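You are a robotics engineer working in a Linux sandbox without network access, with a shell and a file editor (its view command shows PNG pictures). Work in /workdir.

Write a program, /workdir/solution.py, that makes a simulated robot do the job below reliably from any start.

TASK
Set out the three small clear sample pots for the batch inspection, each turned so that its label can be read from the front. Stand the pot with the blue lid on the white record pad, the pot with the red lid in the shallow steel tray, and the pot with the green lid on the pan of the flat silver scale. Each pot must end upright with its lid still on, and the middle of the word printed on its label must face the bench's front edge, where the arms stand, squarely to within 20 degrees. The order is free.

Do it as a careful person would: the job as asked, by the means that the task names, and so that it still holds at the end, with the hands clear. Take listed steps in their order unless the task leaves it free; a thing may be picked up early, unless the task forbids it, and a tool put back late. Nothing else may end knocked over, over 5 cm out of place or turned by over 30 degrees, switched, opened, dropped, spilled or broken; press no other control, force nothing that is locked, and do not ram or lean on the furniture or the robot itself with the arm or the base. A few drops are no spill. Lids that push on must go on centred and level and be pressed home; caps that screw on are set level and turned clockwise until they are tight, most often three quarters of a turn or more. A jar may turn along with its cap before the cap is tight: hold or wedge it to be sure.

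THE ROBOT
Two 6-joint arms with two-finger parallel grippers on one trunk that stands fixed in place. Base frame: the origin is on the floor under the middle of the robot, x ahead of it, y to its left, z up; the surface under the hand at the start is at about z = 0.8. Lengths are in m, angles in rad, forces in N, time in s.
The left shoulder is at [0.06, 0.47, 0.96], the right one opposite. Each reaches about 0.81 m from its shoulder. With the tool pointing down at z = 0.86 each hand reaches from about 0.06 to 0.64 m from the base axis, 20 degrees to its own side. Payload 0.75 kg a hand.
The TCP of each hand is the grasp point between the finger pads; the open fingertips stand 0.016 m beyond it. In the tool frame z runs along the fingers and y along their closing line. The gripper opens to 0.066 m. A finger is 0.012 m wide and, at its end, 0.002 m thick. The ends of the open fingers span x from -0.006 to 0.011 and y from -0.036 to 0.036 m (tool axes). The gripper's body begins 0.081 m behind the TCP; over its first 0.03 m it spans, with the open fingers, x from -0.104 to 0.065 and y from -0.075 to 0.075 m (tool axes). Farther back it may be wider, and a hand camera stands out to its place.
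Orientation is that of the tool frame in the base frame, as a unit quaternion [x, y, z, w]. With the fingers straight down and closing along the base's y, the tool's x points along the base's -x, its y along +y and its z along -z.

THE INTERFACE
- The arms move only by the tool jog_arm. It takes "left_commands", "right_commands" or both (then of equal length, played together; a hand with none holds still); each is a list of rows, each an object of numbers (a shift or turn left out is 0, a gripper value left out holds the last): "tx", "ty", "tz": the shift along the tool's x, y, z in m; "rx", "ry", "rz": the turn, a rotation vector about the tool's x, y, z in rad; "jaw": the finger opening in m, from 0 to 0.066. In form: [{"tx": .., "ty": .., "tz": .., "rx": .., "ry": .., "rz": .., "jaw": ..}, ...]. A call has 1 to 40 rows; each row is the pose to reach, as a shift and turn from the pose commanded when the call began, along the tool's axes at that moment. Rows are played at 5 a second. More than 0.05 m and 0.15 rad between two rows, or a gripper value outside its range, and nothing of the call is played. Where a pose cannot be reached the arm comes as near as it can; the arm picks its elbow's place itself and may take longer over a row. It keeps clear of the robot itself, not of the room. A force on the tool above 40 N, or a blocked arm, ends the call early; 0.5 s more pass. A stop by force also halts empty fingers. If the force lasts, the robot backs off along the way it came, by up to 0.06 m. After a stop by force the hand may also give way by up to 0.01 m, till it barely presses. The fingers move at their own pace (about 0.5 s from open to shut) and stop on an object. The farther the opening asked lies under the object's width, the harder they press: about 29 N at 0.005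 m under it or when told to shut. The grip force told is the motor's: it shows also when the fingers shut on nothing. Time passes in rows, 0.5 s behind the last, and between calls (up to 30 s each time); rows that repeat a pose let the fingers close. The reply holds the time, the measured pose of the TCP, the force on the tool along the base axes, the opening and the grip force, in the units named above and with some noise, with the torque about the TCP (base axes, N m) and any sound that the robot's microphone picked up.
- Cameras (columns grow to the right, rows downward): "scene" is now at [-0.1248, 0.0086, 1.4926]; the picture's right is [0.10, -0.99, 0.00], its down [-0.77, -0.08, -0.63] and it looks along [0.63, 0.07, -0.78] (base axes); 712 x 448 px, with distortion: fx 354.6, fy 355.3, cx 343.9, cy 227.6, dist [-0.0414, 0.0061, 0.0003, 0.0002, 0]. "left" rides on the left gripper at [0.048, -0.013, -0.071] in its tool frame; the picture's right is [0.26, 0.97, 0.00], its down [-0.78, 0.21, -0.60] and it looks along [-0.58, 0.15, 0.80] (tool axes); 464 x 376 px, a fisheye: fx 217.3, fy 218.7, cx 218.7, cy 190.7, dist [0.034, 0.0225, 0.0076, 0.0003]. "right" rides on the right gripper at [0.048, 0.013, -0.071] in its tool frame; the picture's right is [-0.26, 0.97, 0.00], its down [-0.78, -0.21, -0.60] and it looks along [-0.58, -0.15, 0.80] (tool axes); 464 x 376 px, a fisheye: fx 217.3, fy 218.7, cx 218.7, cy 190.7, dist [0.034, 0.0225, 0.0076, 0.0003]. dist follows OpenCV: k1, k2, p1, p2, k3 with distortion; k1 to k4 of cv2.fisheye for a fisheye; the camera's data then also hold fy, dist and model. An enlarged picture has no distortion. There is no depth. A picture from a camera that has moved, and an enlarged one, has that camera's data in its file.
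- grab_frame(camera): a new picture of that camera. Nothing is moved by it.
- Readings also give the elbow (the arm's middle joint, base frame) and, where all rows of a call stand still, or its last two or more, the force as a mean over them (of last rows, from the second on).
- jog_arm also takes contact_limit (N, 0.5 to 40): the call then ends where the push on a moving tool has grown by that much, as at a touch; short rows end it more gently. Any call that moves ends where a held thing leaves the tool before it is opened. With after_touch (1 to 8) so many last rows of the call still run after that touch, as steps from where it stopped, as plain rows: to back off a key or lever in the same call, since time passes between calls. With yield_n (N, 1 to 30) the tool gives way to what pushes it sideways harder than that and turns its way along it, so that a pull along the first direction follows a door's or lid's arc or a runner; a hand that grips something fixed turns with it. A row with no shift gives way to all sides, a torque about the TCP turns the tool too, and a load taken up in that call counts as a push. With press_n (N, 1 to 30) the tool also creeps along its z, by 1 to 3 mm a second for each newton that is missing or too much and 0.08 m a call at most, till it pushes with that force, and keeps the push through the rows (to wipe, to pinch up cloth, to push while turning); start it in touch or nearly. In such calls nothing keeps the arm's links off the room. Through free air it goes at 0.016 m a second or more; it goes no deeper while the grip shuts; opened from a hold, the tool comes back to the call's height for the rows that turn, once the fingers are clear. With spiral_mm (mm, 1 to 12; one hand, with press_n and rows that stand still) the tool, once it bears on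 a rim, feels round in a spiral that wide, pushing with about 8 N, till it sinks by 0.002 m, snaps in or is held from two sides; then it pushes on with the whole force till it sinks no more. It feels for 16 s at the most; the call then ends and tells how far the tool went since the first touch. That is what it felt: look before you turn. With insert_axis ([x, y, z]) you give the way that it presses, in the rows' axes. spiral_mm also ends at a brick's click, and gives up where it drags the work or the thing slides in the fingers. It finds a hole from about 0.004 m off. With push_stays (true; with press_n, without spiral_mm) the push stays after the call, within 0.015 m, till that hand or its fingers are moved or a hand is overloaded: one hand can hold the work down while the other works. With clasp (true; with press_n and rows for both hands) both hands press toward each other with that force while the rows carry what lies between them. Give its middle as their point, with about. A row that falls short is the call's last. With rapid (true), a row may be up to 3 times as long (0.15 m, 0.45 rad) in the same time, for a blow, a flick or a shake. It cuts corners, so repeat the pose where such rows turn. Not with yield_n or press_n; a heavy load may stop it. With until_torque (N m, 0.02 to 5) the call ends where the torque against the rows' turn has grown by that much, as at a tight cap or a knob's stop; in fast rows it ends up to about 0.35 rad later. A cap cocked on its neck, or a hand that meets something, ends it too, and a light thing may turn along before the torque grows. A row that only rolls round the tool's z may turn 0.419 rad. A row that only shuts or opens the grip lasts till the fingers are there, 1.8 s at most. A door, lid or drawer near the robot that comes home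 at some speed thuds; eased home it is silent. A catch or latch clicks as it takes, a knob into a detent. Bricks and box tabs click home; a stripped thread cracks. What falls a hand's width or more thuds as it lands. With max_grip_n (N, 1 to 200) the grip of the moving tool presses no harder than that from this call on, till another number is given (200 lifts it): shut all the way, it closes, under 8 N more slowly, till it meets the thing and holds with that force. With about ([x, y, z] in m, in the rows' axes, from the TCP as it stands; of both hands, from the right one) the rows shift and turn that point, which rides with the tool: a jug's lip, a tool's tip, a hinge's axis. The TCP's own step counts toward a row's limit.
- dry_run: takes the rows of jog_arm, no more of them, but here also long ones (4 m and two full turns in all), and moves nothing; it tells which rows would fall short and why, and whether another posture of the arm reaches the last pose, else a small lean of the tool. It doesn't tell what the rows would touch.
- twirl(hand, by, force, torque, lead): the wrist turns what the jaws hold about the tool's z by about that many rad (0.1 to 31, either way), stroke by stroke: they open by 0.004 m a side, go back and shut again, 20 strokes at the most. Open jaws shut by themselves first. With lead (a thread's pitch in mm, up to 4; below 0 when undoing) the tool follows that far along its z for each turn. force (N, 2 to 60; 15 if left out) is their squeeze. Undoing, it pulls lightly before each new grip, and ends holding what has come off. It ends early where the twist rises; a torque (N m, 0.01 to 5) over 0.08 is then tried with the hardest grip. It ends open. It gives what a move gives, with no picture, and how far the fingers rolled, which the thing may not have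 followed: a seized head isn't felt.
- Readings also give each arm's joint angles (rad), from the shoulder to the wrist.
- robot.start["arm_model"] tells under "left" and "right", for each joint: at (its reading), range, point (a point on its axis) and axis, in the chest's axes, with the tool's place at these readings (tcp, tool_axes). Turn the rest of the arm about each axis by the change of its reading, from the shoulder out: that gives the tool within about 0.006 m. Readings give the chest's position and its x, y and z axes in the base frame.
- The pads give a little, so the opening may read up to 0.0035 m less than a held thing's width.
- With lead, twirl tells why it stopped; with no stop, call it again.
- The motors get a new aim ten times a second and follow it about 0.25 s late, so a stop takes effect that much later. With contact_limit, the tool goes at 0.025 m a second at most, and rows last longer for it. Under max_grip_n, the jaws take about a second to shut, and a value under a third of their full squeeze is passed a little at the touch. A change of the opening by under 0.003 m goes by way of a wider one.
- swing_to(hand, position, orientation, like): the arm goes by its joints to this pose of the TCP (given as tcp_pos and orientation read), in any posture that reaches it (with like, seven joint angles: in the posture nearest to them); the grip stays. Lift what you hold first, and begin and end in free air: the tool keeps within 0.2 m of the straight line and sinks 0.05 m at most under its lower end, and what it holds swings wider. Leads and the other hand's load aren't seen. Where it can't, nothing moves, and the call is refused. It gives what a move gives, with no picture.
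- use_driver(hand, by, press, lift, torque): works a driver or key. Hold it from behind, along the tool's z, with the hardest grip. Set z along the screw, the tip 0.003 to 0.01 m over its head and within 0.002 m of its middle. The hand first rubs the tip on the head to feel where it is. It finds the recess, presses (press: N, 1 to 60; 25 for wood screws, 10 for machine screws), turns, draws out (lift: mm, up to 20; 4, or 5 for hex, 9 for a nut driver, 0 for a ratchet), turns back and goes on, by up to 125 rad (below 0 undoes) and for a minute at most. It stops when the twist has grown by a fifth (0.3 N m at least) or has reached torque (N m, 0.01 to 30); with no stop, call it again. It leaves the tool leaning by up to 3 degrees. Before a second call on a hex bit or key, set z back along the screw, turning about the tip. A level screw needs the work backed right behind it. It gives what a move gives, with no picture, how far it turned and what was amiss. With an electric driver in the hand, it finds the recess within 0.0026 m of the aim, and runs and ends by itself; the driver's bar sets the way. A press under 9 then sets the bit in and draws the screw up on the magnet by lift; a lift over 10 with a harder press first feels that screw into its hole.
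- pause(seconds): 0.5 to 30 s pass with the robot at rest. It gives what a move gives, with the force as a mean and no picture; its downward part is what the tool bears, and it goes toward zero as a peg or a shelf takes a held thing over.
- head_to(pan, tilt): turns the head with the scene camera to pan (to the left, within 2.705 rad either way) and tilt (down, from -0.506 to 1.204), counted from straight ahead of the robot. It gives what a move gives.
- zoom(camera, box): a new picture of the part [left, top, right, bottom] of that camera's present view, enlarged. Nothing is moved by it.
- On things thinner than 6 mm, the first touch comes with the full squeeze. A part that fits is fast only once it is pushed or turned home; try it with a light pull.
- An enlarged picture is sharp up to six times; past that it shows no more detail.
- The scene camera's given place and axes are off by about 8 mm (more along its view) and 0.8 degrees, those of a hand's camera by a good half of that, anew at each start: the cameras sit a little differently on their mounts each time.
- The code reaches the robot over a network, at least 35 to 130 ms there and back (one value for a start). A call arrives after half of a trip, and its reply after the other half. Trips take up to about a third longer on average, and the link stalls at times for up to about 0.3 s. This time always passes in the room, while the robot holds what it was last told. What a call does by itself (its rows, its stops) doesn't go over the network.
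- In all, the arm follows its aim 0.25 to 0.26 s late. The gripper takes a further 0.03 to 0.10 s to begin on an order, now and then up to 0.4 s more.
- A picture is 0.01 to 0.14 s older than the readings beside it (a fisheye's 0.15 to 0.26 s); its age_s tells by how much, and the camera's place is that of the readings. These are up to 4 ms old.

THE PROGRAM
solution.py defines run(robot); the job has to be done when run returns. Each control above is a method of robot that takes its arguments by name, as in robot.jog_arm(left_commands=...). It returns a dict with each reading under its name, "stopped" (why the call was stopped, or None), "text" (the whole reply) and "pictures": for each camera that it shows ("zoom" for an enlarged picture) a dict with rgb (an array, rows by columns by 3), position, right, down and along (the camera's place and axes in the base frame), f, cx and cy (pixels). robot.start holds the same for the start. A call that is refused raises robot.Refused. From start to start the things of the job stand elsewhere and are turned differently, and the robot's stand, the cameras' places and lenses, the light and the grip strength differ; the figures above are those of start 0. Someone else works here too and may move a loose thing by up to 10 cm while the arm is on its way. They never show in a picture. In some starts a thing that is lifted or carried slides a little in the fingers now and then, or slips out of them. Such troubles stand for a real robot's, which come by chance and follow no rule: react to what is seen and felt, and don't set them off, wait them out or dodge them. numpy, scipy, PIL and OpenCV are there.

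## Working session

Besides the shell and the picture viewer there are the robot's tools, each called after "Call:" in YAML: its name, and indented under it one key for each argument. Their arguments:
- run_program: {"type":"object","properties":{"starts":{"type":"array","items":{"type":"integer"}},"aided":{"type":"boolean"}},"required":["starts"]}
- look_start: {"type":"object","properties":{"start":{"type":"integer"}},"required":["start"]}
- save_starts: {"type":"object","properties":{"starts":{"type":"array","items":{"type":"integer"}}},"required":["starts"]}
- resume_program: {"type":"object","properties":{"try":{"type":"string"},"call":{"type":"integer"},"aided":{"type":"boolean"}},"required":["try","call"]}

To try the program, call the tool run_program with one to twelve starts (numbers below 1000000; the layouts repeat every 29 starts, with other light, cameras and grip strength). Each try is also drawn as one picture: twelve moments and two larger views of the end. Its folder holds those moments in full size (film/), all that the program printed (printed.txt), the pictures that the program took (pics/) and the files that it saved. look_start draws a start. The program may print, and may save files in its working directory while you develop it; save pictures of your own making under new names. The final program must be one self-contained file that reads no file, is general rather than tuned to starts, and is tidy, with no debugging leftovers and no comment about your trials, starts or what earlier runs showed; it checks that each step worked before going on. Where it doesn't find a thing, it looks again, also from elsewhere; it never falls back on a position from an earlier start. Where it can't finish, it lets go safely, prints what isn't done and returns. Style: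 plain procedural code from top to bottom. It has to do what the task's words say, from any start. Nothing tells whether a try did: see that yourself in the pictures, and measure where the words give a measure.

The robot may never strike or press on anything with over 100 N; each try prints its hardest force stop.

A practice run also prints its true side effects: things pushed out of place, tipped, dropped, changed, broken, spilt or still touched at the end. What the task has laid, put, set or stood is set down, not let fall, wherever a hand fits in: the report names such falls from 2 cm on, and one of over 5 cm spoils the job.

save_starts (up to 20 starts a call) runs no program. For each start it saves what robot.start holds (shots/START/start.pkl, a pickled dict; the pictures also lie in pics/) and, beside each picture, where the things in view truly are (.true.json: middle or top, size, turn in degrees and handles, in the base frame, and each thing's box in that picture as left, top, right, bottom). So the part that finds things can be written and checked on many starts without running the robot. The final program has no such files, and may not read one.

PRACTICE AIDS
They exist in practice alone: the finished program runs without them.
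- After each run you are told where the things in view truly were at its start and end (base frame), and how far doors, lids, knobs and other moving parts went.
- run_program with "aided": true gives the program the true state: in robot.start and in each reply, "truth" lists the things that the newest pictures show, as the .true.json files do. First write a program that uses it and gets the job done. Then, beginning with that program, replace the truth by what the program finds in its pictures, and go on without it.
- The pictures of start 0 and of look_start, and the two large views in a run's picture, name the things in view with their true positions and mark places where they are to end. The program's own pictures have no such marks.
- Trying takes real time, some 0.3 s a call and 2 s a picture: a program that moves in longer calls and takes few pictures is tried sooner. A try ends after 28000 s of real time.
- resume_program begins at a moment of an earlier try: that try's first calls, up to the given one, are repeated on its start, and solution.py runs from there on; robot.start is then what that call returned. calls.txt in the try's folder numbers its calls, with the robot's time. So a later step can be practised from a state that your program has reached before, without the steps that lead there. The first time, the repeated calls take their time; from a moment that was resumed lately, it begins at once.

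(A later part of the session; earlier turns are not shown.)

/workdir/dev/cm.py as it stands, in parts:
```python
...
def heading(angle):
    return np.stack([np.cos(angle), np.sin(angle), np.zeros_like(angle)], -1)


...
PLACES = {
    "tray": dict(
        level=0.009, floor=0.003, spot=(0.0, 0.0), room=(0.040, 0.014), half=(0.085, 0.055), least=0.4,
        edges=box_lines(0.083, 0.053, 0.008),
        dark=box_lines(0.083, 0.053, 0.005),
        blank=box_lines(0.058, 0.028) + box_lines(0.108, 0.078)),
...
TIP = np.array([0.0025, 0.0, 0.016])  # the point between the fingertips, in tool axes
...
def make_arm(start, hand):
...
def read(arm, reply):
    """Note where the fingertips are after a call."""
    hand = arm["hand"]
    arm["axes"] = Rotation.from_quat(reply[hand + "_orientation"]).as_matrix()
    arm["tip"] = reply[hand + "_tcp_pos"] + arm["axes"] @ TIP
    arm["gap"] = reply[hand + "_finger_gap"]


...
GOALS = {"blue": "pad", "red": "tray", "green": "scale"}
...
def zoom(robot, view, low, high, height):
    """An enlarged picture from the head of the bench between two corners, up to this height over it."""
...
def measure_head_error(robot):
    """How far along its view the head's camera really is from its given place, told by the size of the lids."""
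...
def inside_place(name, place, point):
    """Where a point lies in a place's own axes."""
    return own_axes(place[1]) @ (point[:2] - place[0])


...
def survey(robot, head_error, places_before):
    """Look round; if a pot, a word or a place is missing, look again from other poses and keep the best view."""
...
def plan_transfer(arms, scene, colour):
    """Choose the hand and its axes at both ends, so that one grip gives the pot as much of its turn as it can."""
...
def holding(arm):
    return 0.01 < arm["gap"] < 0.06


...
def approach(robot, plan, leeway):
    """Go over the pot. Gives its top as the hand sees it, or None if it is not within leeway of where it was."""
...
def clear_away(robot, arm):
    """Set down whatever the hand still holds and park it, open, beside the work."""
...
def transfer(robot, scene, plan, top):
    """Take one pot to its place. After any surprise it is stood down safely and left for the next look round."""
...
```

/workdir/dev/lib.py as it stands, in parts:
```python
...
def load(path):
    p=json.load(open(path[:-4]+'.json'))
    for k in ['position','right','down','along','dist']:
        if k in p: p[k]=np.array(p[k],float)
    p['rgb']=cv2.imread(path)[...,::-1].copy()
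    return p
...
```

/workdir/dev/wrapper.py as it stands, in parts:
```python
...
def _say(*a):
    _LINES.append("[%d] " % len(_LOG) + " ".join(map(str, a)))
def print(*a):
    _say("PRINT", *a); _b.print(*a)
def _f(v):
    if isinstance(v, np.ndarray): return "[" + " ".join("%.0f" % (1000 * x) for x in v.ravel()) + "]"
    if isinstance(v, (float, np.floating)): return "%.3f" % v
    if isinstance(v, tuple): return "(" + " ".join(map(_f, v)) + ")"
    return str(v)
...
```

```bash
cd /workdir/dev; cat rep.py; cat > stress.py <<'EOF'


# ======== stress test (development only) ========
_MODES = "@MODES@"
_plain_run = _run
def _scramble(robot, rng):
    arms = [make_arm(robot.start, hand) for hand in ("left", "right")]
    for arm in arms: clear_away(robot, arm)
    err = measure_head_error(robot)
    first = survey(robot, err, {})
    import copy
    for colour in GOALS:
        scene = survey(robot, err, first["places"]) if colour != "blue" else copy.deepcopy(first)
        if colour not in scene["pots"]: continue
        top = scene["pots"][colour]["top"]
        real = dict(scene["places"]); name = GOALS[colour]; keep = dict(PLACES[name])
        plan = None
        for _ in range(60):
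            spot = top + heading(np.array(rng.uniform(0, 2 * np.pi))) * rng.uniform(0.06, 0.1)
            if spot[0] > first["pots"]["green"]["top"][0] + 0.06: continue
            if any(np.linalg.norm(p["top"] - spot) < 0.07 for c, p in scene["pots"].items() if c != colour): continue
            if any((np.abs(inside_place(n, p, spot)) < np.array(PLACES[n]["half"]) + 0.035).all() for n, p in real.items()): continue
            if len(scene["rack"]) and np.linalg.norm((scene["rack"] - spot)[:, :2], axis=1).min() < 0.04: continue
            PLACES[name].update(floor=0.0, spot=(0.0, 0.0))
            scene["places"][name] = (spot[:2], 0.0)
            scene["front"] = scene["pots"][colour]["word"] + rng.choice([-1, 1]) * rng.uniform(0.3, 2.2)
            plan = plan_transfer(arms, scene, colour)
            if plan: break
        if plan:
            _say("SCRAMBLE", colour, _f(spot))
            fp = globals()["follow_place"]; globals()["follow_place"] = lambda robot, view, name, place, *a, **k: place
            seen = approach(robot, plan, 0.05)
            if seen is not None: transfer(robot, scene, plan, seen)
            globals()["follow_place"] = fp
            clear_away(robot, plan["arm"])
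        PLACES[name].update(keep)
    robot.start = dict(robot.start, **{k: v for k, v in robot.pause(seconds=0.5).items() if k != "pictures"})
    _say("SCRAMBLED")
    return first

def _run(robot):
    rng = np.random.default_rng(int(robot.start["pictures"]["scene"]["rgb"].sum()))
    mode = rng.choice(_MODES.split(","))
    _b.print("stress mode", mode); _say("MODE", mode)
    real_survey = survey
    count = [0]
    if mode == "pots":
        old = _scramble(robot, rng)
        def stale(robot, err, before):
            scene = real_survey(robot, err, before); count[0] += 1
            if count[0] == 1: scene["pots"] = old["pots"]
            return scene
        globals()["survey"] = stale
    if mode == "places":
        real_plan = plan_transfer
        done = set()
        def shifted(arms, scene, colour):
            if colour not in done:
                done.add(colour)
                middle, turn = scene["places"][GOALS[colour]]
                for _ in range(30):
                    d = heading(np.array(rng.uniform(0, 2 * np.pi)))[:2] * rng.uniform(0.04, 0.1)
                    scene["places"][GOALS[colour]] = (middle + d, turn + rng.uniform(-0.5, 0.5))
                    if middle[0] + d[0] > 0.27 and real_plan(arms, scene, colour): break
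                _say("FAKED", colour, _f(d))
            return real_plan(arms, scene, colour)
        globals()["plan_transfer"] = shifted
    if mode == "drop":
        real_play = play
        left = [3]
        def dropping(robot, arm, aims, jaw=None):
            if holding(arm) and jaw is None and len(aims) > 9 and left[0] and rng.random() < 0.7:
                left[0] -= 1
                k = int(rng.integers(3, len(aims) - 4))
                if k > 36: k = 36
                part = aims[:k + 3]
                tip0, axes0 = arm["aim"]; rows = []
                for i, (tip, axes) in enumerate(part):
                    shift = axes0.T @ ((tip - axes @ TIP) - (tip0 - axes0 @ TIP))
                    turn = Rotation.from_matrix(axes0.T @ axes).as_rotvec()
                    rows.append(dict(zip(("tx", "ty", "tz", "rx", "ry", "rz"), map(float, np.r_[shift, turn]))))
                    if i >= k: rows[-1]["jaw"] = 0.056
                rows.append(dict(rows[-1], jaw=0.0))
                reply = robot.jog_arm(**{arm["hand"] + "_commands": rows})
                read(arm, reply); arm["aim"] = None
                _say("DROPPED at row", k, "of", len(aims), _f(arm["tip"]), "gap", arm["gap"])
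                return False
            return real_play(robot, arm, aims, jaw)
        globals()["play"] = dropping
    _plain_run(robot)
EOF
cat > mks.sh <<'EOF'
cd /workdir/dev; cat core_vision.py core_motion.py core_task.py > cm.py; cat cm.py wrapper.py > ../solution.py; sed "s/@MODES@/$1/" stress.py >> ../solution.py; python3 -m py_compile ../solution.py
EOF
cp cm.py /workdir/dev/safe_final_v1.py; sh mks.sh drop
```

```text
"""compact report of a dev run: notable events only"""
import sys,re,glob,pickle,numpy as np
for d in sys.argv[1:]:
    L=open(d+'/trace.txt').read().split('\n'); o=[]
    lo={}
    for l in L:
        w=l.split()
        if len(w)<2: continue
        if w[1]=='plan_transfer': o.append('\n   %s %s %s L%s'%(w[0],w[2],w[3],w[w.index('lean')+1] if 'lean' in w else '')+('' if 'detour [0 0 0]' in l.replace('-0','0') else ' detour'+l.split('detour')[-1]))
        elif w[1]=='lid_in_hand': o.append('None(gap %s)'%w[-1] if w[2]=='None' else w[4].strip(']'))
        elif w[1]=='grip_lid' and w[2]!='True': o.append('GRIPFAIL '+w[-1])
        elif w[1]=='approach': o.append('off'+''.join(l.split('approach')[1].strip().replace(' ',',')))
        elif w[1]=='measure_head_error': o.append('head'+w[-1][:-1])
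        elif w[1]=='touch_down': o.append('down%+.0f'%float(w[3]))
        elif w[1]=='line_up' and w[2]=='None': o.append('LINEUP-None')
        elif w[1] in('STOPPED','SOUND','PRINT'): o.append(l[:150])
        elif w[1]=='fit_stripe': lo['stripe']=min(lo.get('stripe',9),float(w[5].strip(')')))
        elif w[1]=='fit_place' and w[4]=='5': lo[w[2]]=min(lo.get(w[2],9),float(w[-1]))
        elif w[1]=='fit_pot': k='near' if 'near' in l else 'lid'; lo[k]=min(lo.get(k,9),float(w[-1].strip(')')))
        elif w[1]=='fit_label': lo['-label']=max(lo.get('-label',0),float(w[-1]))
        elif 'Traceback' in l or 'Error' in l: o.append(l)
    print(d.split('/')[-1],' '.join('%s %.2f'%kv for kv in lo.items()),' '.join(o))
```

Call:
run_program:
  starts: [300,301,302,303,304,305,306,307]

```text
start 300: the program ran to its end; ended at 229 s after 164 calls; force stops 0; side effects: qc pot tipped; picture: runs/013_start300/film.png
truly, at the start (base frame, m): retain pot middle [0.48, 0.15, 0.841], turned -35.0 degrees; batch record pad middle [0.338, 0.12, 0.804], turned 101.0 degrees; reject pot middle [0.52, -0.04, 0.841], turned -145.0 degrees; steel tray middle [0.358, -0.098, 0.809], turned -5.0 degrees; quality sample pot middle [0.575, -0.157, 0.841], turned -35.0 degrees; check scale pan top [0.388, -0.26, 0.818], turned -90.0 degrees; blue pot lid middle [0.48, 0.15, 0.879], turned -35.0 degrees; red pot lid middle [0.52, -0.04, 0.879], turned -145.0 degrees; check scale middle [0.37, -0.26, 0.809], turned -90.0 degrees; check scale tare button middle [0.284, -0.315, 0.819], slid to -0.0 (shut 0.0, open 0.002); green capped syringe middle [0.575, 0.17, 0.837], turned -90.0 degrees; grey capped syringe middle [0.575, 0.195, 0.837], turned -90.0 degrees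; blue sample rack middle [0.575, 0.22, 0.817], turned -90.0 degrees; green pot lid middle [0.575, -0.157, 0.879], turned -35.0 degrees
truly, at the end (base frame, m): retain pot middle [0.341, 0.122, 0.849], turned -89.0 degrees; batch record pad middle [0.338, 0.119, 0.804], turned 101.0 degrees; reject pot middle [0.361, -0.093, 0.845], turned -89.0 degrees; steel tray middle [0.358, -0.098, 0.809], turned -5.0 degrees; quality sample pot middle [0.62, -0.209, 0.845], turned -118.0 degrees; check scale pan top [0.388, -0.26, 0.818], turned -90.0 degrees; row lifter switch middle [0.312, -0.695, 0.888], turned to 45.0 degrees (shut -45.0, open 45.0); check scale tare button middle [0.284, -0.315, 0.819], slid to -0.0 (shut 0.0, open 0.002); red emergency stop button middle [0.407, -0.695, 0.907], slid to 0.0 (shut 0.0, open 0.007); check scale middle [0.37, -0.26, 0.809], turned -90.0 degrees; nest stops switch middle [0.312, -0.785, 0.888], turned to -45.0 degrees (shut -45.0, open 45.0); pre-inked stamp middle [0.435, 0.67, 0.833], turned -84.0 degrees; green start button middle [0.53, 0.618, 0.86], slid to -0.0 (shut 0.0, open 0.004); blue reset button middle [0.405, -0.785, 0.885], slid to -0.0 (shut 0.0, open 0.004); blue pot lid middle [0.341, 0.122, 0.887], turned -89.0 degrees; leak tester lid middle [0.576, 0.69, 0.914], turned to -0.0 degrees (shut 0.0, open 105.0)
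truly, parts that move: check scale tare button slides from 0 (shut) to 2 (open) mm: -0 at the start, -0 to -0 on the way, -0 at the end; leak tester lid turns from 0 (shut) to 105 (open) degrees: -0 at the start, -0 to -0 on the way, -0 at the end; row lifter switch turns from -45 (shut) to 45 (open) degrees: 45 at the start, 45 to 45 on the way, 45 at the end; red emergency stop button slides from 0 (shut) to 7 (open) mm: 0 at the start, 0 to 0 on the way, 0 at the end; nest stops switch turns from -45 (shut) to 45 (open) degrees: -45 at the start, -45 to -45 on the way, -45 at the end; blue reset button slides from 0 (shut) to 4 (open) mm: -0 at the start, -0 to -0 on the way, -0 at the end; green start button slides from 0 (shut) to 4 (open) mm: -0 at the start, -0 to -0 on the way, -0 at the end
stress mode drop
Not done: the pot with the green lid is not seen standing upright.
transfers: 4

start 301: the program ran to its end; ended at 361 s after 266 calls; force stops 0; side effects: reject pot tipped; spare pot tipped; picture: runs/013_start301/film.png
truly, at the start (base frame, m): retain pot middle [0.53, 0.15, 0.841], turned -35.0 degrees; batch record pad middle [0.333, 0.14, 0.804], turned -95.0 degrees; reject pot middle [0.57, -0.04, 0.841], turned -145.0 degrees; steel tray middle [0.383, -0.042, 0.809], turned 175.0 degrees; quality sample pot middle [0.625, -0.157, 0.841], turned -35.0 degrees; check scale pan top [0.438, -0.26, 0.818], turned -90.0 degrees; pre-inked stamp middle [0.485, 0.67, 0.833], turned -84.0 degrees; check scale middle [0.42, -0.26, 0.809], turned -90.0 degrees; check scale tare button middle [0.334, -0.315, 0.819], slid to -0.0 (shut 0.0, open 0.002); green start button middle [0.58, 0.618, 0.86], slid to -0.0 (shut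 0.0, open 0.004); leak tester lid middle [0.626, 0.69, 0.914], turned to -0.0 degrees (shut 0.0, open 105.0); red pot lid middle [0.57, -0.04, 0.879], turned -145.0 degrees; top left drawer middle [0.443, 0.737, 0.668], slid to 0.0 (shut 0.0, open 0.36); green pot lid middle [0.625, -0.157, 0.879], turned -35.0 degrees; blue pot lid middle [0.53, 0.15, 0.879], turned -35.0 degrees; sponge middle [0.68, 0.83, 0.816]
truly, at the end (base frame, m): retain pot middle [0.529, 0.142, 0.845], turned -102.0 degrees; batch record pad middle [0.333, 0.14, 0.804], turned -95.0 degrees; reject pot middle [0.556, -0.265, 0.845], turned -153.0 degrees; steel tray middle [0.383, -0.042, 0.809], turned 175.0 degrees; quality sample pot middle [0.44, -0.254, 0.859], turned -90.0 degrees; check scale pan top [0.438, -0.26, 0.818], turned -90.0 degrees; row lifter switch middle [0.362, -0.695, 0.888], turned to 45.0 degrees (shut -45.0, open 45.0); check scale tare button middle [0.334, -0.315, 0.819], slid to -0.0 (shut 0.0, open 0.002); green pot lid middle [0.44, -0.254, 0.897], turned -90.0 degrees; red emergency stop button middle [0.457, -0.695, 0.907], slid to 0.0 (shut 0.0, open 0.007); check scale middle [0.42, -0.26, 0.809], turned -90.0 degrees; nest stops switch middle [0.362, -0.785, 0.888], turned to -45.0 degrees (shut -45.0, open 45.0); pre-inked stamp middle [0.485, 0.67, 0.833], turned -84.0 degrees; green start button middle [0.58, 0.618, 0.86], slid to -0.0 (shut 0.0, open 0.004)
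truly, parts that move: check scale tare button slides from 0 (shut) to 2 (open) mm: -0 at the start, -0 to -0 on the way, -0 at the end; green start button slides from 0 (shut) to 4 (open) mm: -0 at the start, -0 to -0 on the way, -0 at the end; leak tester lid turns from 0 (shut) to 105 (open) degrees: -0 at the start, -0 to -0 on the way, -0 at the end; top left drawer slides from 0 (shut) to 360 (open) mm: 0 at the start, 0 to 0 on the way, 0 at the end; row lifter switch turns from -45 (shut) to 45 (open) degrees: 45 at the start, 45 to 45 on the way, 45 at the end; red emergency stop button slides from 0 (shut) to 7 (open) mm: 0 at the start, 0 to 0 on the way, 0 at the end; nest stops switch turns from -45 (shut) to 45 (open) degrees: -45 at the start, -45 to -45 on the way, -45 at the end; blue reset button slides from 0 (shut) to 4 (open) mm: -0 at the start, -0 to -0 on the way, -0 at the end
stress mode drop
Not done: the pot with the blue lid is not seen standing upright.
Not done: the pot with the red lid is not seen standing upright.
transfers: 5

start 302: the program ran to its end; ended at 251 s after 200 calls; force stops 0; side effects: none; picture: runs/013_start302/film.png
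truly, at the start (base frame, m): retain pot middle [0.53, 0.2, 0.841], turned -35.0 degrees; batch record pad middle [0.321, 0.205, 0.804], turned -94.0 degrees; reject pot middle [0.57, 0.01, 0.841], turned -145.0 degrees; steel tray middle [0.355, -0.011, 0.809], turned 118.0 degrees; quality sample pot middle [0.625, -0.107, 0.841], turned -35.0 degrees; check scale pan top [0.438, -0.21, 0.818], turned -90.0 degrees; blue pot lid middle [0.53, 0.2, 0.879], turned -35.0 degrees; red pot lid middle [0.57, 0.01, 0.879], turned -145.0 degrees; green capped syringe middle [0.625, 0.22, 0.837], turned -90.0 degrees; grey capped syringe middle [0.625, 0.245, 0.837], turned -90.0 degrees; check scale tare button middle [0.334, -0.265, 0.819], slid to -0.0 (shut 0.0, open 0.002); check scale middle [0.42, -0.21, 0.809], turned -90.0 degrees; blue sample rack middle [0.625, 0.27, 0.817], turned -90.0 degrees; green pot lid middle [0.625, -0.107, 0.879], turned -35.0 degrees
truly, at the end (base frame, m): retain pot middle [0.323, 0.204, 0.849], turned -89.0 degrees; batch record pad middle [0.321, 0.205, 0.804], turned -94.0 degrees; reject pot middle [0.351, -0.006, 0.845], turned -87.0 degrees; steel tray middle [0.355, -0.011, 0.809], turned 118.0 degrees; quality sample pot middle [0.437, -0.208, 0.859], turned -90.0 degrees; check scale pan top [0.438, -0.21, 0.818], turned -90.0 degrees; row lifter switch middle [0.362, -0.645, 0.888], turned to 45.0 degrees (shut -45.0, open 45.0); red emergency stop button middle [0.457, -0.645, 0.907], slid to 0.0 (shut 0.0, open 0.007); blue pot lid middle [0.323, 0.204, 0.887], turned -89.0 degrees; check scale tare button middle [0.334, -0.265, 0.819], slid to -0.0 (shut 0.0, open 0.002); nest stops switch middle [0.362, -0.735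, 0.888], turned to -45.0 degrees (shut -45.0, open 45.0); green pot lid middle [0.437, -0.208, 0.897], turned -90.0 degrees; blue reset button middle [0.455, -0.735, 0.885], slid to -0.0 (shut 0.0, open 0.004); check scale middle [0.42, -0.21, 0.809], turned -90.0 degrees; front belt switch middle [0.362, -0.825, 0.888], turned to 0.0 degrees (shut -50.0, open 50.0); pre-inked stamp middle [0.485, 0.72, 0.833], turned -84.0 degrees
truly, parts that move: check scale tare button slides from 0 (shut) to 2 (open) mm: -0 at the start, -0 to -0 on the way, -0 at the end; green start button slides from 0 (shut) to 4 (open) mm: -0 at the start, -0 to -0 on the way, -0 at the end; row lifter switch turns from -45 (shut) to 45 (open) degrees: 45 at the start, 45 to 45 on the way, 45 at the end; red emergency stop button slides from 0 (shut) to 7 (open) mm: 0 at the start, 0 to 0 on the way, 0 at the end; nest stops switch turns from -45 (shut) to 45 (open) degrees: -45 at the start, -45 to -45 on the way, -45 at the end; front belt switch turns from -50 (shut) to 50 (open) degrees: 0 at the start, 0 to 0 on the way, 0 at the end; blue reset button slides from 0 (shut) to 4 (open) mm: -0 at the start, -0 to -0 on the way, -0 at the end; front conveyor belt slides from -1 (shut) to 1 (open) mm: 0 at the start, 0 to 0 on the way, 0 at the end
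stress mode drop
transfers: 6

start 303: the program ran to its end; ended at 292 s after 243 calls; force stops 0; side effects: reject pot tipped; picture: runs/013_start303/film.png
truly, at the start (base frame, m): retain pot middle [0.48, 0.15, 0.841], turned -35.0 degrees; batch record pad middle [0.363, 0.249, 0.804], turned -87.0 degrees; reject pot middle [0.52, -0.04, 0.841], turned -145.0 degrees; steel tray middle [0.343, -0.058, 0.809], turned 76.0 degrees; quality sample pot middle [0.575, -0.157, 0.841], turned -35.0 degrees; check scale pan top [0.388, -0.26, 0.818], turned -90.0 degrees; blue pot lid middle [0.48, 0.15, 0.879], turned -35.0 degrees; check scale middle [0.37, -0.26, 0.809], turned -90.0 degrees; check scale tare button middle [0.284, -0.315, 0.819], slid to -0.0 (shut 0.0, open 0.002); red pot lid middle [0.52, -0.04, 0.879], turned -145.0 degrees; green pot lid middle [0.575, -0.157, 0.879], turned -35.0 degrees; green capped syringe middle [0.575, 0.17, 0.837], turned -90.0 degrees; grey capped syringe middle [0.575, 0.195, 0.837], turned -90.0 degrees; blue sample rack middle [0.575, 0.22, 0.817], turned -90.0 degrees
truly, at the end (base frame, m): retain pot middle [0.365, 0.248, 0.849], turned -89.0 degrees; batch record pad middle [0.364, 0.248, 0.804], turned -87.0 degrees; reject pot middle [0.614, 0.054, 0.845], turned 42.0 degrees; steel tray middle [0.343, -0.058, 0.809], turned 76.0 degrees; quality sample pot middle [0.386, -0.261, 0.859], turned -90.0 degrees; check scale pan top [0.388, -0.26, 0.818], turned -90.0 degrees; green pot lid middle [0.386, -0.261, 0.897], turned -90.0 degrees; check scale tare button middle [0.284, -0.315, 0.819], slid to -0.0 (shut 0.0, open 0.002); row lifter switch middle [0.312, -0.695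, 0.888], turned to 45.0 degrees (shut -45.0, open 45.0); blue pot lid middle [0.365, 0.248, 0.887], turned -89.0 degrees; red emergency stop button middle [0.407, -0.695, 0.907], slid to 0.0 (shut 0.0, open 0.007); check scale middle [0.37, -0.26, 0.809], turned -90.0 degrees; pre-inked stamp middle [0.435, 0.67, 0.833], turned -84.0 degrees; nest stops switch middle [0.312, -0.785, 0.888], turned to -45.0 degrees (shut -45.0, open 45.0); green start button middle [0.53, 0.618, 0.86], slid to -0.0 (shut 0.0, open 0.004); blue reset button middle [0.405, -0.785, 0.885], slid to -0.0 (shut 0.0, open 0.004)
truly, parts that move: check scale tare button slides from 0 (shut) to 2 (open) mm: -0 at the start, -0 to -0 on the way, -0 at the end; green start button slides from 0 (shut) to 4 (open) mm: -0 at the start, -0 to -0 on the way, -0 at the end; leak tester lid turns from 0 (shut) to 105 (open) degrees: -0 at the start, -0 to -0 on the way, -0 at the end; row lifter switch turns from -45 (shut) to 45 (open) degrees: 45 at the start, 45 to 45 on the way, 45 at the end; red emergency stop button slides from 0 (shut) to 7 (open) mm: 0 at the start, 0 to 0 on the way, 0 at the end; nest stops switch turns from -45 (shut) to 45 (open) degrees: -45 at the start, -45 to -45 on the way, -45 at the end; blue reset button slides from 0 (shut) to 4 (open) mm: -0 at the start, -0 to -0 on the way, -0 at the end; front conveyor belt slides from -1 (shut) to 1 (open) mm: 0 at the start, 0 to 0 on the way, 0 at the end
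stress mode drop
Not done: the pot with the red lid is not seen standing upright.
transfers: 5

start 304: the program ran to its end; ended at 248 s after 179 calls; force stops 0; side effects: qc pot tipped; picture: runs/013_start304/film.png
truly, at the start (base frame, m): retain pot middle [0.48, 0.15, 0.841], turned -35.0 degrees; batch record pad middle [0.409, 0.291, 0.804], turned 35.0 degrees; reject pot middle [0.52, -0.04, 0.841], turned -145.0 degrees; steel tray middle [0.299, -0.067, 0.809], turned -5.0 degrees; quality sample pot middle [0.575, -0.157, 0.841], turned -35.0 degrees; check scale pan top [0.388, -0.26, 0.818], turned -90.0 degrees; blue pot lid middle [0.48, 0.15, 0.879], turned -35.0 degrees; check scale middle [0.37, -0.26, 0.809], turned -90.0 degrees; check scale tare button middle [0.284, -0.315, 0.819], slid to -0.0 (shut 0.0, open 0.002); green pot lid middle [0.575, -0.157, 0.879], turned -35.0 degrees; red pot lid middle [0.52, -0.04, 0.879], turned -145.0 degrees; green capped syringe middle [0.575, 0.17, 0.837], turned -90.0 degrees; grey capped syringe middle [0.575, 0.195, 0.837], turned -90.0 degrees; blue sample rack middle [0.575, 0.22, 0.817], turned -90.0 degrees
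truly, at the end (base frame, m): retain pot middle [0.414, 0.295, 0.849], turned -90.0 degrees; batch record pad middle [0.41, 0.29, 0.804], turned 35.0 degrees; reject pot middle [0.304, -0.064, 0.845], turned -91.0 degrees; steel tray middle [0.299, -0.067, 0.809], turned -5.0 degrees; quality sample pot middle [0.636, -0.098, 0.845], turned -58.0 degrees; check scale pan top [0.388, -0.26, 0.818], turned -90.0 degrees; row lifter switch middle [0.312, -0.695, 0.888], turned to 45.0 degrees (shut -45.0, open 45.0); check scale tare button middle [0.284, -0.315, 0.819], slid to -0.0 (shut 0.0, open 0.002); blue pot lid middle [0.414, 0.295, 0.887], turned -90.0 degrees; red emergency stop button middle [0.407, -0.695, 0.907], slid to 0.0 (shut 0.0, open 0.007); check scale middle [0.37, -0.26, 0.809], turned -90.0 degrees; nest stops switch middle [0.312, -0.785, 0.888], turned to -45.0 degrees (shut -45.0, open 45.0); pre-inked stamp middle [0.435, 0.67, 0.833], turned -84.0 degrees; green start button middle [0.53, 0.618, 0.86], slid to -0.0 (shut 0.0, open 0.004); blue reset button middle [0.405, -0.785, 0.885], slid to -0.0 (shut 0.0, open 0.004); leak tester lid middle [0.576, 0.69, 0.914], turned to -0.0 degrees (shut 0.0, open 105.0)
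truly, parts that move: check scale tare button slides from 0 (shut) to 2 (open) mm: -0 at the start, -0 to -0 on the way, -0 at the end; green start button slides from 0 (shut) to 4 (open) mm: -0 at the start, -0 to -0 on the way, -0 at the end; leak tester lid turns from 0 (shut) to 105 (open) degrees: -0 at the start, -0 to -0 on the way, -0 at the end; row lifter switch turns from -45 (shut) to 45 (open) degrees: 45 at the start, 45 to 45 on the way, 45 at the end; red emergency stop button slides from 0 (shut) to 7 (open) mm: 0 at the start, 0 to 0 on the way, 0 at the end; blue reset button slides from 0 (shut) to 4 (open) mm: -0 at the start, -0 to -0 on the way, -0 at the end; nest stops switch turns from -45 (shut) to 45 (open) degrees: -45 at the start, -45 to -45 on the way, -45 at the end
stress mode drop
Not done: the pot with the green lid is not seen standing upright.
transfers: 5

start 305: the program ran to its end; ended at 164 s after 121 calls; force stops 0; side effects: none; picture: runs/013_start305/film.png
truly, at the start (base frame, m): retain pot middle [0.48, 0.1, 0.841], turned -35.0 degrees; batch record pad middle [0.369, 0.23, 0.804], turned 166.0 degrees; reject pot middle [0.52, -0.09, 0.841], turned -145.0 degrees; steel tray middle [0.319, -0.106, 0.809], turned 83.0 degrees; quality sample pot middle [0.575, -0.207, 0.841], turned -35.0 degrees; check scale pan top [0.388, -0.31, 0.818], turned -90.0 degrees; blue pot lid middle [0.48, 0.1, 0.879], turned -35.0 degrees; check scale middle [0.37, -0.31, 0.809], turned -90.0 degrees; red pot lid middle [0.52, -0.09, 0.879], turned -145.0 degrees; check scale tare button middle [0.284, -0.365, 0.819], slid to -0.0 (shut 0.0, open 0.002); green pot lid middle [0.575, -0.207, 0.879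], turned -35.0 degrees; green capped syringe middle [0.575, 0.12, 0.837], turned -90.0 degrees; grey capped syringe middle [0.575, 0.145, 0.837], turned -90.0 degrees; blue sample rack middle [0.575, 0.17, 0.817], turned -90.0 degrees; syringe middle [0.733, 0.102, 0.884], turned -90.0 degrees; syringe middle [0.733, -0.277, 0.884], turned -90.0 degrees
truly, at the end (base frame, m): retain pot middle [0.379, 0.228, 0.849], turned -91.0 degrees; batch record pad middle [0.371, 0.228, 0.804], turned 166.0 degrees; reject pot middle [0.322, -0.101, 0.845], turned -91.0 degrees; steel tray middle [0.319, -0.106, 0.809], turned 83.0 degrees; quality sample pot middle [0.386, -0.305, 0.859], turned -91.0 degrees; check scale pan top [0.388, -0.31, 0.818], turned -90.0 degrees; green pot lid middle [0.386, -0.305, 0.897], turned -91.0 degrees; check scale tare button middle [0.284, -0.365, 0.819], slid to -0.0 (shut 0.0, open 0.002); check scale middle [0.37, -0.31, 0.809], turned -90.0 degrees; blue pot lid middle [0.379, 0.228, 0.887], turned -91.0 degrees; row lifter switch middle [0.312, -0.745, 0.888], turned to 45.0 degrees (shut -45.0, open 45.0); pre-inked stamp middle [0.435, 0.62, 0.833], turned -84.0 degrees; red emergency stop button middle [0.407, -0.745, 0.907], slid to 0.0 (shut 0.0, open 0.007); green start button middle [0.53, 0.568, 0.86], slid to -0.0 (shut 0.0, open 0.004); leak tester lid middle [0.576, 0.64, 0.914], turned to -0.0 degrees (shut 0.0, open 105.0); nest stops switch middle [0.312, -0.835, 0.888], turned to -45.0 degrees (shut -45.0, open 45.0)
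truly, parts that move: check scale tare button slides from 0 (shut) to 2 (open) mm: -0 at the start, -0 to -0 on the way, -0 at the end; green start button slides from 0 (shut) to 4 (open) mm: -0 at the start, -0 to -0 on the way, -0 at the end; row lifter switch turns from -45 (shut) to 45 (open) degrees: 45 at the start, 45 to 45 on the way, 45 at the end; red emergency stop button slides from 0 (shut) to 7 (open) mm: 0 at the start, 0 to 0 on the way, 0 at the end; nest stops switch turns from -45 (shut) to 45 (open) degrees: -45 at the start, -45 to -45 on the way, -45 at the end; blue reset button slides from 0 (shut) to 4 (open) mm: -0 at the start, -0 to -0 on the way, -0 at the end; leak tester lid turns from 0 (shut) to 105 (open) degrees: -0 at the start, -0 to -0 on the way, -0 at the end; front conveyor belt slides from -1 (shut) to 1 (open) mm: 0 at the start, 0 to 0 on the way, 0 at the end
stress mode drop
transfers: 3

start 306: the program ran to its end; ended at 231 s after 173 calls; force stops 0; side effects: reject pot tipped; reject pot is still touched; picture: runs/013_start306/film.png
truly, at the start (base frame, m): retain pot middle [0.48, 0.1, 0.841], turned -35.0 degrees; batch record pad middle [0.308, 0.082, 0.804], turned -100.0 degrees; reject pot middle [0.52, -0.09, 0.841], turned -145.0 degrees; steel tray middle [0.32, -0.107, 0.809], turned -159.0 degrees; quality sample pot middle [0.575, -0.207, 0.841], turned -35.0 degrees; check scale pan top [0.388, -0.31, 0.818], turned -90.0 degrees; blue pot lid middle [0.48, 0.1, 0.879], turned -35.0 degrees; check scale middle [0.37, -0.31, 0.809], turned -90.0 degrees; check scale tare button middle [0.284, -0.365, 0.819], slid to -0.0 (shut 0.0, open 0.002); green pot lid middle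 [0.575, -0.207, 0.879], turned -35.0 degrees; red pot lid middle [0.52, -0.09, 0.879], turned -145.0 degrees; green capped syringe middle [0.575, 0.12, 0.837], turned -90.0 degrees; grey capped syringe middle [0.575, 0.145, 0.837], turned -90.0 degrees; blue sample rack middle [0.575, 0.17, 0.817], turned -90.0 degrees
truly, at the end (base frame, m): retain pot middle [0.307, 0.079, 0.849], turned -90.0 degrees; batch record pad middle [0.308, 0.082, 0.804], turned -100.0 degrees; reject pot middle [0.219, -0.174, 0.832], turned 29.0 degrees; steel tray middle [0.32, -0.107, 0.809], turned -159.0 degrees; quality sample pot middle [0.388, -0.31, 0.859], turned -90.0 degrees; check scale pan top [0.388, -0.31, 0.818], turned -90.0 degrees; green pot lid middle [0.388, -0.31, 0.897], turned -90.0 degrees; check scale tare button middle [0.284, -0.365, 0.819], slid to -0.0 (shut 0.0, open 0.002); check scale middle [0.37, -0.31, 0.809], turned -90.0 degrees; row lifter switch middle [0.312, -0.745, 0.888], turned to 45.0 degrees (shut -45.0, open 45.0); pre-inked stamp middle [0.435, 0.62, 0.833], turned -84.0 degrees; red emergency stop button middle [0.407, -0.745, 0.907], slid to 0.0 (shut 0.0, open 0.007); green start button middle [0.53, 0.568, 0.86], slid to -0.0 (shut 0.0, open 0.004); leak tester lid middle [0.576, 0.64, 0.914], turned to -0.0 degrees (shut 0.0, open 105.0); red pot lid middle [0.239, -0.144, 0.843], turned 29.0 degrees; nest stops switch middle [0.312, -0.835, 0.888], turned to -45.0 degrees (shut -45.0, open 45.0)
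truly, parts that move: check scale tare button slides from 0 (shut) to 2 (open) mm: -0 at the start, -0 to -0 on the way, -0 at the end; green start button slides from 0 (shut) to 4 (open) mm: -0 at the start, -0 to -0 on the way, -0 at the end; leak tester lid turns from 0 (shut) to 105 (open) degrees: -0 at the start, -0 to -0 on the way, -0 at the end; row lifter switch turns from -45 (shut) to 45 (open) degrees: 45 at the start, 45 to 45 on the way, 45 at the end; red emergency stop button slides from 0 (shut) to 7 (open) mm: 0 at the start, 0 to 0 on the way, 0 at the end; nest stops switch turns from -45 (shut) to 45 (open) degrees: -45 at the start, -45 to -45 on the way, -45 at the end; blue reset button slides from 0 (shut) to 4 (open) mm: -0 at the start, -0 to -0 on the way, -0 at the end
stress mode drop
Not done: the pot with the red lid is not seen standing upright.
transfers: 3

start 307: the program ran to its end; ended at 215 s after 153 calls; force stops 0; side effects: reject pot tipped; qc pot tipped; picture: runs/013_start307/film.png
truly, at the start (base frame, m): retain pot middle [0.48, 0.15, 0.841], turned -35.0 degrees; batch record pad middle [0.283, 0.263, 0.804], turned 48.0 degrees; reject pot middle [0.52, -0.04, 0.841], turned -145.0 degrees; steel tray middle [0.285, -0.059, 0.809], turned -91.0 degrees; quality sample pot middle [0.575, -0.157, 0.841], turned -35.0 degrees; check scale pan top [0.388, -0.26, 0.818], turned -90.0 degrees; blue pot lid middle [0.48, 0.15, 0.879], turned -35.0 degrees; red pot lid middle [0.52, -0.04, 0.879], turned -145.0 degrees; green capped syringe middle [0.575, 0.17, 0.837], turned -90.0 degrees; grey capped syringe middle [0.575, 0.195, 0.837], turned -90.0 degrees; check scale middle [0.37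, -0.26, 0.809], turned -90.0 degrees; blue sample rack middle [0.575, 0.22, 0.817], turned -90.0 degrees; check scale tare button middle [0.284, -0.315, 0.819], slid to -0.0 (shut 0.0, open 0.002); green pot lid middle [0.575, -0.157, 0.879], turned -35.0 degrees
truly, at the end (base frame, m): retain pot middle [0.286, 0.269, 0.849], turned -89.0 degrees; batch record pad middle [0.284, 0.262, 0.804], turned 48.0 degrees; reject pot middle [0.475, -0.153, 0.845], turned 179.0 degrees; steel tray middle [0.285, -0.059, 0.809], turned -91.0 degrees; quality sample pot middle [0.561, -0.202, 0.83], turned -63.0 degrees; check scale pan top [0.388, -0.26, 0.818], turned -90.0 degrees; blue pot lid middle [0.286, 0.269, 0.887], turned -89.0 degrees; row lifter switch middle [0.312, -0.695, 0.888], turned to 45.0 degrees (shut -45.0, open 45.0); check scale tare button middle [0.284, -0.315, 0.819], slid to -0.0 (shut 0.0, open 0.002); red emergency stop button middle [0.407, -0.695, 0.907], slid to 0.0 (shut 0.0, open 0.007); check scale middle [0.37, -0.26, 0.809], turned -90.0 degrees; nest stops switch middle [0.312, -0.785, 0.888], turned to -45.0 degrees (shut -45.0, open 45.0); pre-inked stamp middle [0.435, 0.67, 0.833], turned -84.0 degrees; green start button middle [0.53, 0.618, 0.86], slid to -0.0 (shut 0.0, open 0.004); blue reset button middle [0.405, -0.785, 0.885], slid to -0.0 (shut 0.0, open 0.004); leak tester lid middle [0.576, 0.69, 0.914], turned to -0.0 degrees (shut 0.0, open 105.0)
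truly, parts that move: check scale tare button slides from 0 (shut) to 2 (open) mm: -0 at the start, -0 to -0 on the way, -0 at the end; green start button slides from 0 (shut) to 4 (open) mm: -0 at the start, -0 to -0 on the way, -0 at the end; leak tester lid turns from 0 (shut) to 105 (open) degrees: -0 at the start, -0 to -0 on the way, -0 at the end; row lifter switch turns from -45 (shut) to 45 (open) degrees: 45 at the start, 45 to 45 on the way, 45 at the end; red emergency stop button slides from 0 (shut) to 7 (open) mm: 0 at the start, 0 to 0 on the way, 0 at the end; nest stops switch turns from -45 (shut) to 45 (open) degrees: -45 at the start, -45 to -45 on the way, -45 at the end; blue reset button slides from 0 (shut) to 4 (open) mm: -0 at the start, -0 to -0 on the way, -0 at the end; front conveyor belt slides from -1 (shut) to 1 (open) mm: 0 at the start, 0 to 0 on the way, 0 at the end
stress mode drop
Not done: the pot with the red lid is not seen standing upright.
Not done: the pot with the green lid is not seen standing upright.
transfers: 3
```

```bash
cd /workdir; sed -i "s/elif w\[1\] in('STOPPED','SOUND','PRINT')/elif w[1] in('STOPPED','SOUND','PRINT','DROPPED','FAKED','SCRAMBLE','SCRAMBLED')/" dev/rep.py; python3 dev/rep.py runs/013_start3* | cut -c1-260
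```

```text
013_start300 lid 0.17 near 0.82 -label 0.02 stripe 0.52 head2 
   [17] blue left L15 off[-4,20,-1] 15 15 15 down-2 
   [56] red right L25 off[3,-5,2] 16 17 16 down-1 
   [90] green right L20 off[5,1,-2] 17 18 [104] DROPPED at row 6 of 18 [473 -209 904] gap 0.0 
   [116] green right L15 off[1,-2,-1] 19 19 [128] DROPPED at row 5 of 14 [436 -233 903] gap 0.0 [164] PRINT Not done: the pot with the green lid is not seen standing upright.
013_start301 lid 0.13 near 0.70 -label 0.22 stripe 0.63 head10 
   [18] blue left L15 off[10,4,1] 15 15 [30] DROPPED at row 11 of 17 [348 138 907] gap 0.0 
   [66] red right L35 off[-1,-8,-3] 15 15 [78] DROPPED at row 7 of 17 [446 -54 905] gap 0.0 
   [110] green right L30 off[1,4,-7] 18 18 17 down-2 
   [164] green right L15 off[-7,3,-6] 15 15 [180] DROPPED at row 9 of 19 [449 -260 912] gap 0.0001 
   [212] green right L15 off[0,-0,-7] 18 18 18 down-0 [266] PRINT Not done: the pot with the blue lid is not seen standing upright. [266] PRINT Not done: the pot with the red lid is not seen standing upright.
013_start302 lid 0.80 near 0.72 -label 0.03 stripe 0.56 head-5 
   [17] blue left L15 off[-3,-19,4] 18 17 [29] DROPPED at row 12 of 17 [324 200 907] gap 0.0 
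   [41] blue left L15 off[-0,-3,3] 17 17 17 down-1 
   [77] red right L45 off[-7,8,12] 17 17 [89] DROPPED at row 3 of 18 [503 4 911] gap 0.0002 
   [101] red right L40 off[1,2,11] 16 16 [113] DROPPED at row 4 of 16 [460 1 912] gap 0.0 
   [125] red right L35 off[1,2,10] 15 13 13 down+0 
   [159] green right L35 off[7,0,10] 15 15 11 11 down-8
013_start303 lid 0.52 near 0.19 -label 0.04 stripe 0.78 head-6 
   [17] blue left L15 off[-17,2,1] 17 17 [31] DROPPED at row 11 of 17 [372 243 906] gap 0.0 
   [43] blue left L15 off[-1,-0,1] 17 16 16 down+0 
   [76] red right L25 off[6,2,1] 15 15 [88] DROPPED at row 3 of 18 [475 -41 912] gap 0.0001 
   [128] green right L20 off[4,-0,-1] 16 16 [142] DROPPED at row 9 of 18 [429 -233 905] gap 0.0001 
   [182] green right L15 off[3,-4,-2] 19 20 19 down+2 [243] PRINT Not done: the pot with the red lid is not seen standing upright.
013_start304 lid 0.25 near 0.79 -label 0.04 stripe 0.37 head8 
   [17] blue left L15 off[6,11,-2] 17 17 17 down+1 
   [50] red right L25 off[-1,-6,2] 14 13 [62] DROPPED at row 7 of 18 [384 -61 909] gap 0.0 
   [74] red right L15 off[-1,1,2] 15 16 16 down+3 
   [107] green right L20 off[3,1,-2] 14 15 [119] DROPPED at row 4 of 18 [512 -196 906] gap 0.0 
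   [131] green right L15 off[-1,0,-1] 15 16 [143] DROPPED at row 4 of 16 [484 -214 904] gap 0.0 [179] PRINT Not done: the pot with the green lid is not seen standing upright.
013_start305 lid 0.85 near 0.83 -label 0.01 stripe 0.53 head-6 
   [17] blue left L15 off[-8,6,-3] 18 18 18 down+2 
   [50] red right L20 off[-2,-7,1] 18 18 17 down-2 
   [84] green right L15 off[1,-2,-1] 15 15 14 down+2
013_start306 lid 0.45 near 0.18 -label 0.04 stripe 0.60 head5 
   [17] blue left L15 off[5,-5,-2] 15 15 15 15 down-3 
   [57] red right L20 off[-7,-1,3] 15 14 [69] DROPPED at row 9 of 17 [353 -106 910] gap 0.0 
   [108] green right L15 off[-0,1,-0] 17 17 17 17 down-1 [173] PRINT Not done: the pot with the red lid is not seen standing upright.
013_start307 lid 0.24 near 0.24 -label 0.08 stripe 0.63 head-7 
   [17] blue left L15 off[7,3,-1] 18 18 18 down+0 
   [50] red right L25 off[-0,-7,-2] 15 16 [66] DROPPED at row 9 of 20 [360 -60 904] gap 0.0001 
   [102] green right L20 off[2,3,-5] 16 17 [116] DROPPED at row 22 of 42 [456 -228 904] gap 0.0485 [117] DROPPED at row 18 of 29 [560 -173 905] gap 0.0001 [153] PRINT Not done: the pot with the red lid is not seen standing upright. [153] PRINT Not done: the po
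```

View /workdir/runs/013_start307/film.png

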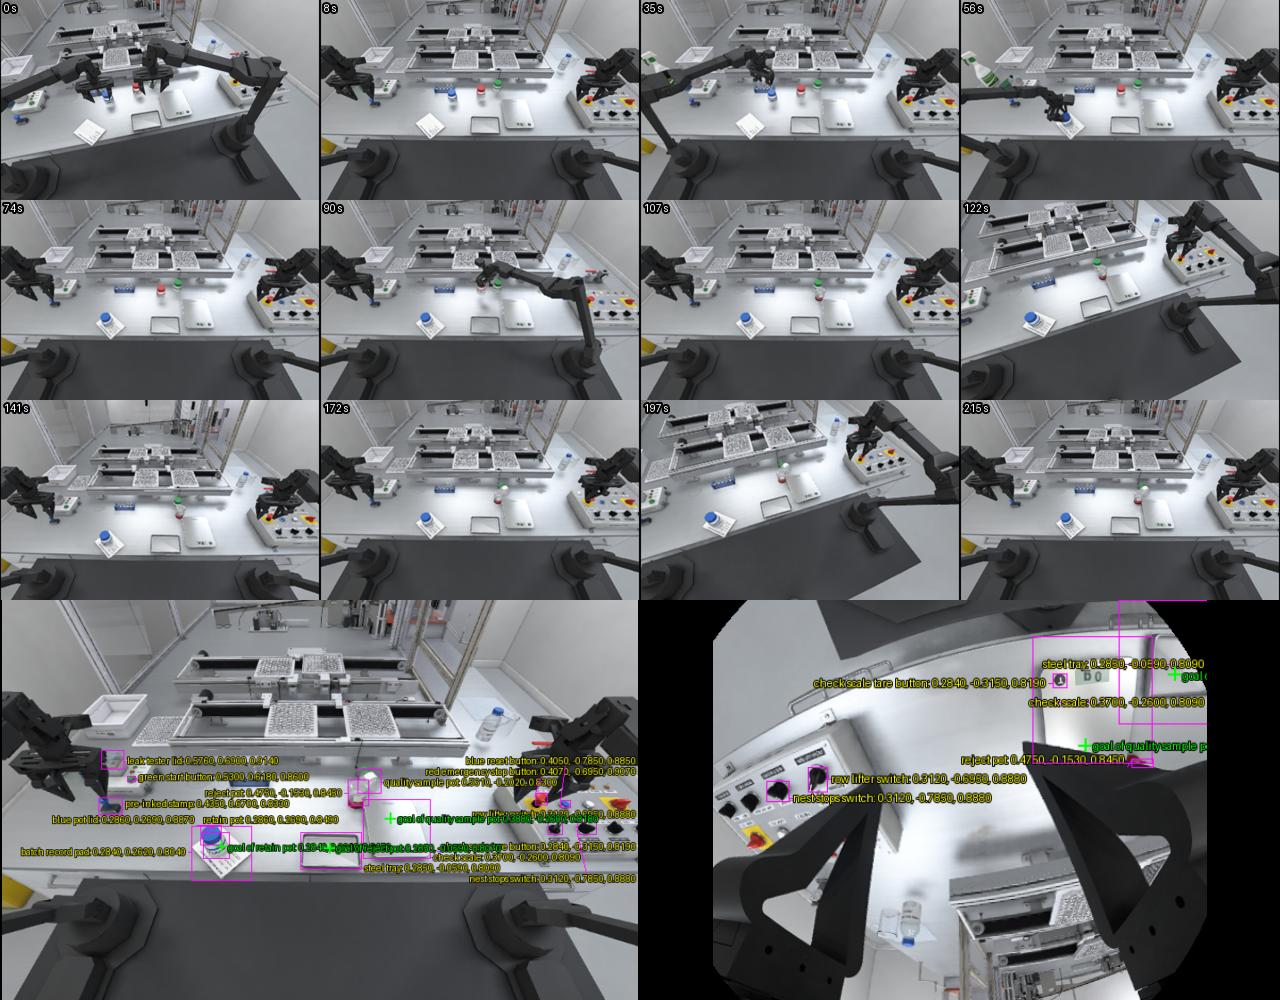

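```bash
cd /workdir; python3 - <<'EOF'
import pickle
L=pickle.load(open('runs/013_start307/log.pkl','rb'))
for i in range(64,70):
    n,kw,r=L[i]
    print(i,n,{k:(len(v) if isinstance(v,list) else v) for k,v in kw.items()}, r.get('t'))
print(L[65][2]['text'][:1500])
EOF
ls runs/013_start307/film; sed -n 60,72p runs/013_start307/calls.txt | cut -c1-200; ls runs/013_start307/pics | sed -n 30,60p | tr '\n' ' '
```

```text
64 grab_frame {'camera': 'right'} None
65 jog_arm {'right_commands': 13} 94.3
66 jog_arm {'right_commands': 7} 96.3
67 swing_to {'hand': 'right', 'position': 3, 'orientation': 4, 'like': 7} 98.0
68 jog_arm {'right_commands': 4} 100.7
69 head_to {'pan': 0.0, 'tilt': 0.87} 101.7
t: 94.3
left_tcp_pos: [0.253, 0.47, 1.0823]
left_orientation: [0.001, 1.0, 0.001, -0.008]
left_force: [3.1, 0.3, -0.4]
left_torque: [-0.01, -0.06, -0.05]
left_finger_gap: 0.0656
left_grasp_force: 0.0
left_joint angles: [0.0, -0.536, 0.0, 1.995, -0.002, 1.7, -0.003]
left_elbow: [-0.0415, 0.4681, 1.2508]
right_tcp_pos: [0.3593, -0.0645, 0.9198]
right_orientation: [-0.635, 0.742, 0.14, 0.164]
right_force: [12.2, 12.6, -1.3]
right_torque: [-0.27, 0.13, 0.1]
right_finger_gap: 0.0001
right_grasp_force: 16.6
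right_joint angles: [0.845, 0.342, 0.0, 1.646, 0.319, 0.806, -0.754]
right_elbow: [0.1627, -0.3501, 1.2189]
right joints allow a turn about the tool's z of: [3.665, -2.269]
chest position: [-0.0001, -0.0, 0.96]
chest axes: [[1.0, 0.0, 0.0], [0.0, 1.0, 0.0], [0.0, 0.0, 1.0]]
head pan, tilt: [-0.002, 0.869]
00_0s.png
01_8s.png
02_35s.png
03_56s.png
04_74s.png
05_90s.png
06_107s.png
07_122s.png
08_141s.png
09_172s.png
10_197s.png
11_215s.png
60 86.4 s jog_arm
61 86.5 s grab_frame
62 88.4 s jog_arm
63 88.5 s grab_frame
64 90.4 s jog_arm
65 90.5 s grab_frame
66 94.3 s jog_arm
67 96.3 s jog_arm
68 98.0 s swing_to
69 100.7 s jog_arm
70 101.7 s head_to
71 101.8 s grab_frame
72 101.9 s zoom
020_zoom.png 021_zoom.json 021_zoom.png 025_left.json 025_left.png 027_left.json 027_left.png 030_left.json 030_left.png 032_left.json 032_left.png 034_left.json 034_left.png 037_left.json 037_left.png 038_zoom.json 038_zoom.png 039_zoom.json 039_zoom.png 052_scene.json 052_scene.png 053_zoom.json 053_zoom.png 054_zoom.json 054_zoom.png 055_zoom.json 055_zoom.png 056_zoom.json 056_zoom.png 057_zoom.json 057_zoom.png 
```

```bash
cd /workdir/dev; cat > exp_drop.py <<'EOF'


def _run(robot):
    arm = make_arm(dict(robot.start, arm_model=_MODEL), "right")
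    view = robot.grab_frame(camera="scene")["pictures"]["scene"]
    def shot():
        zoom(robot, view, arm["tip"][:2] - 0.15, arm["tip"][:2] + 0.15, 0.1)
    shot()
    robot.jog_arm(right_commands=[dict(jaw=0.056)])
    for k in range(6): shot()
    robot.pause(seconds=1.0); shot()
    robot.jog_arm(right_commands=[dict(jaw=0.0)] * 3)
    shot()
EOF
python3 - <<'EOF'
import pickle
s=pickle.load(open('/workdir/shots/0/start.pkl','rb'))
open('/workdir/dev/model.txt','w').write('_MODEL = '+repr(s['arm_model']).replace('array(','np.array(')+'\n')
EOF
cat cm.py wrapper.py model.txt exp_drop.py > ../solution.py; python3 -m py_compile ../solution.py
```

```text
(no output)
```

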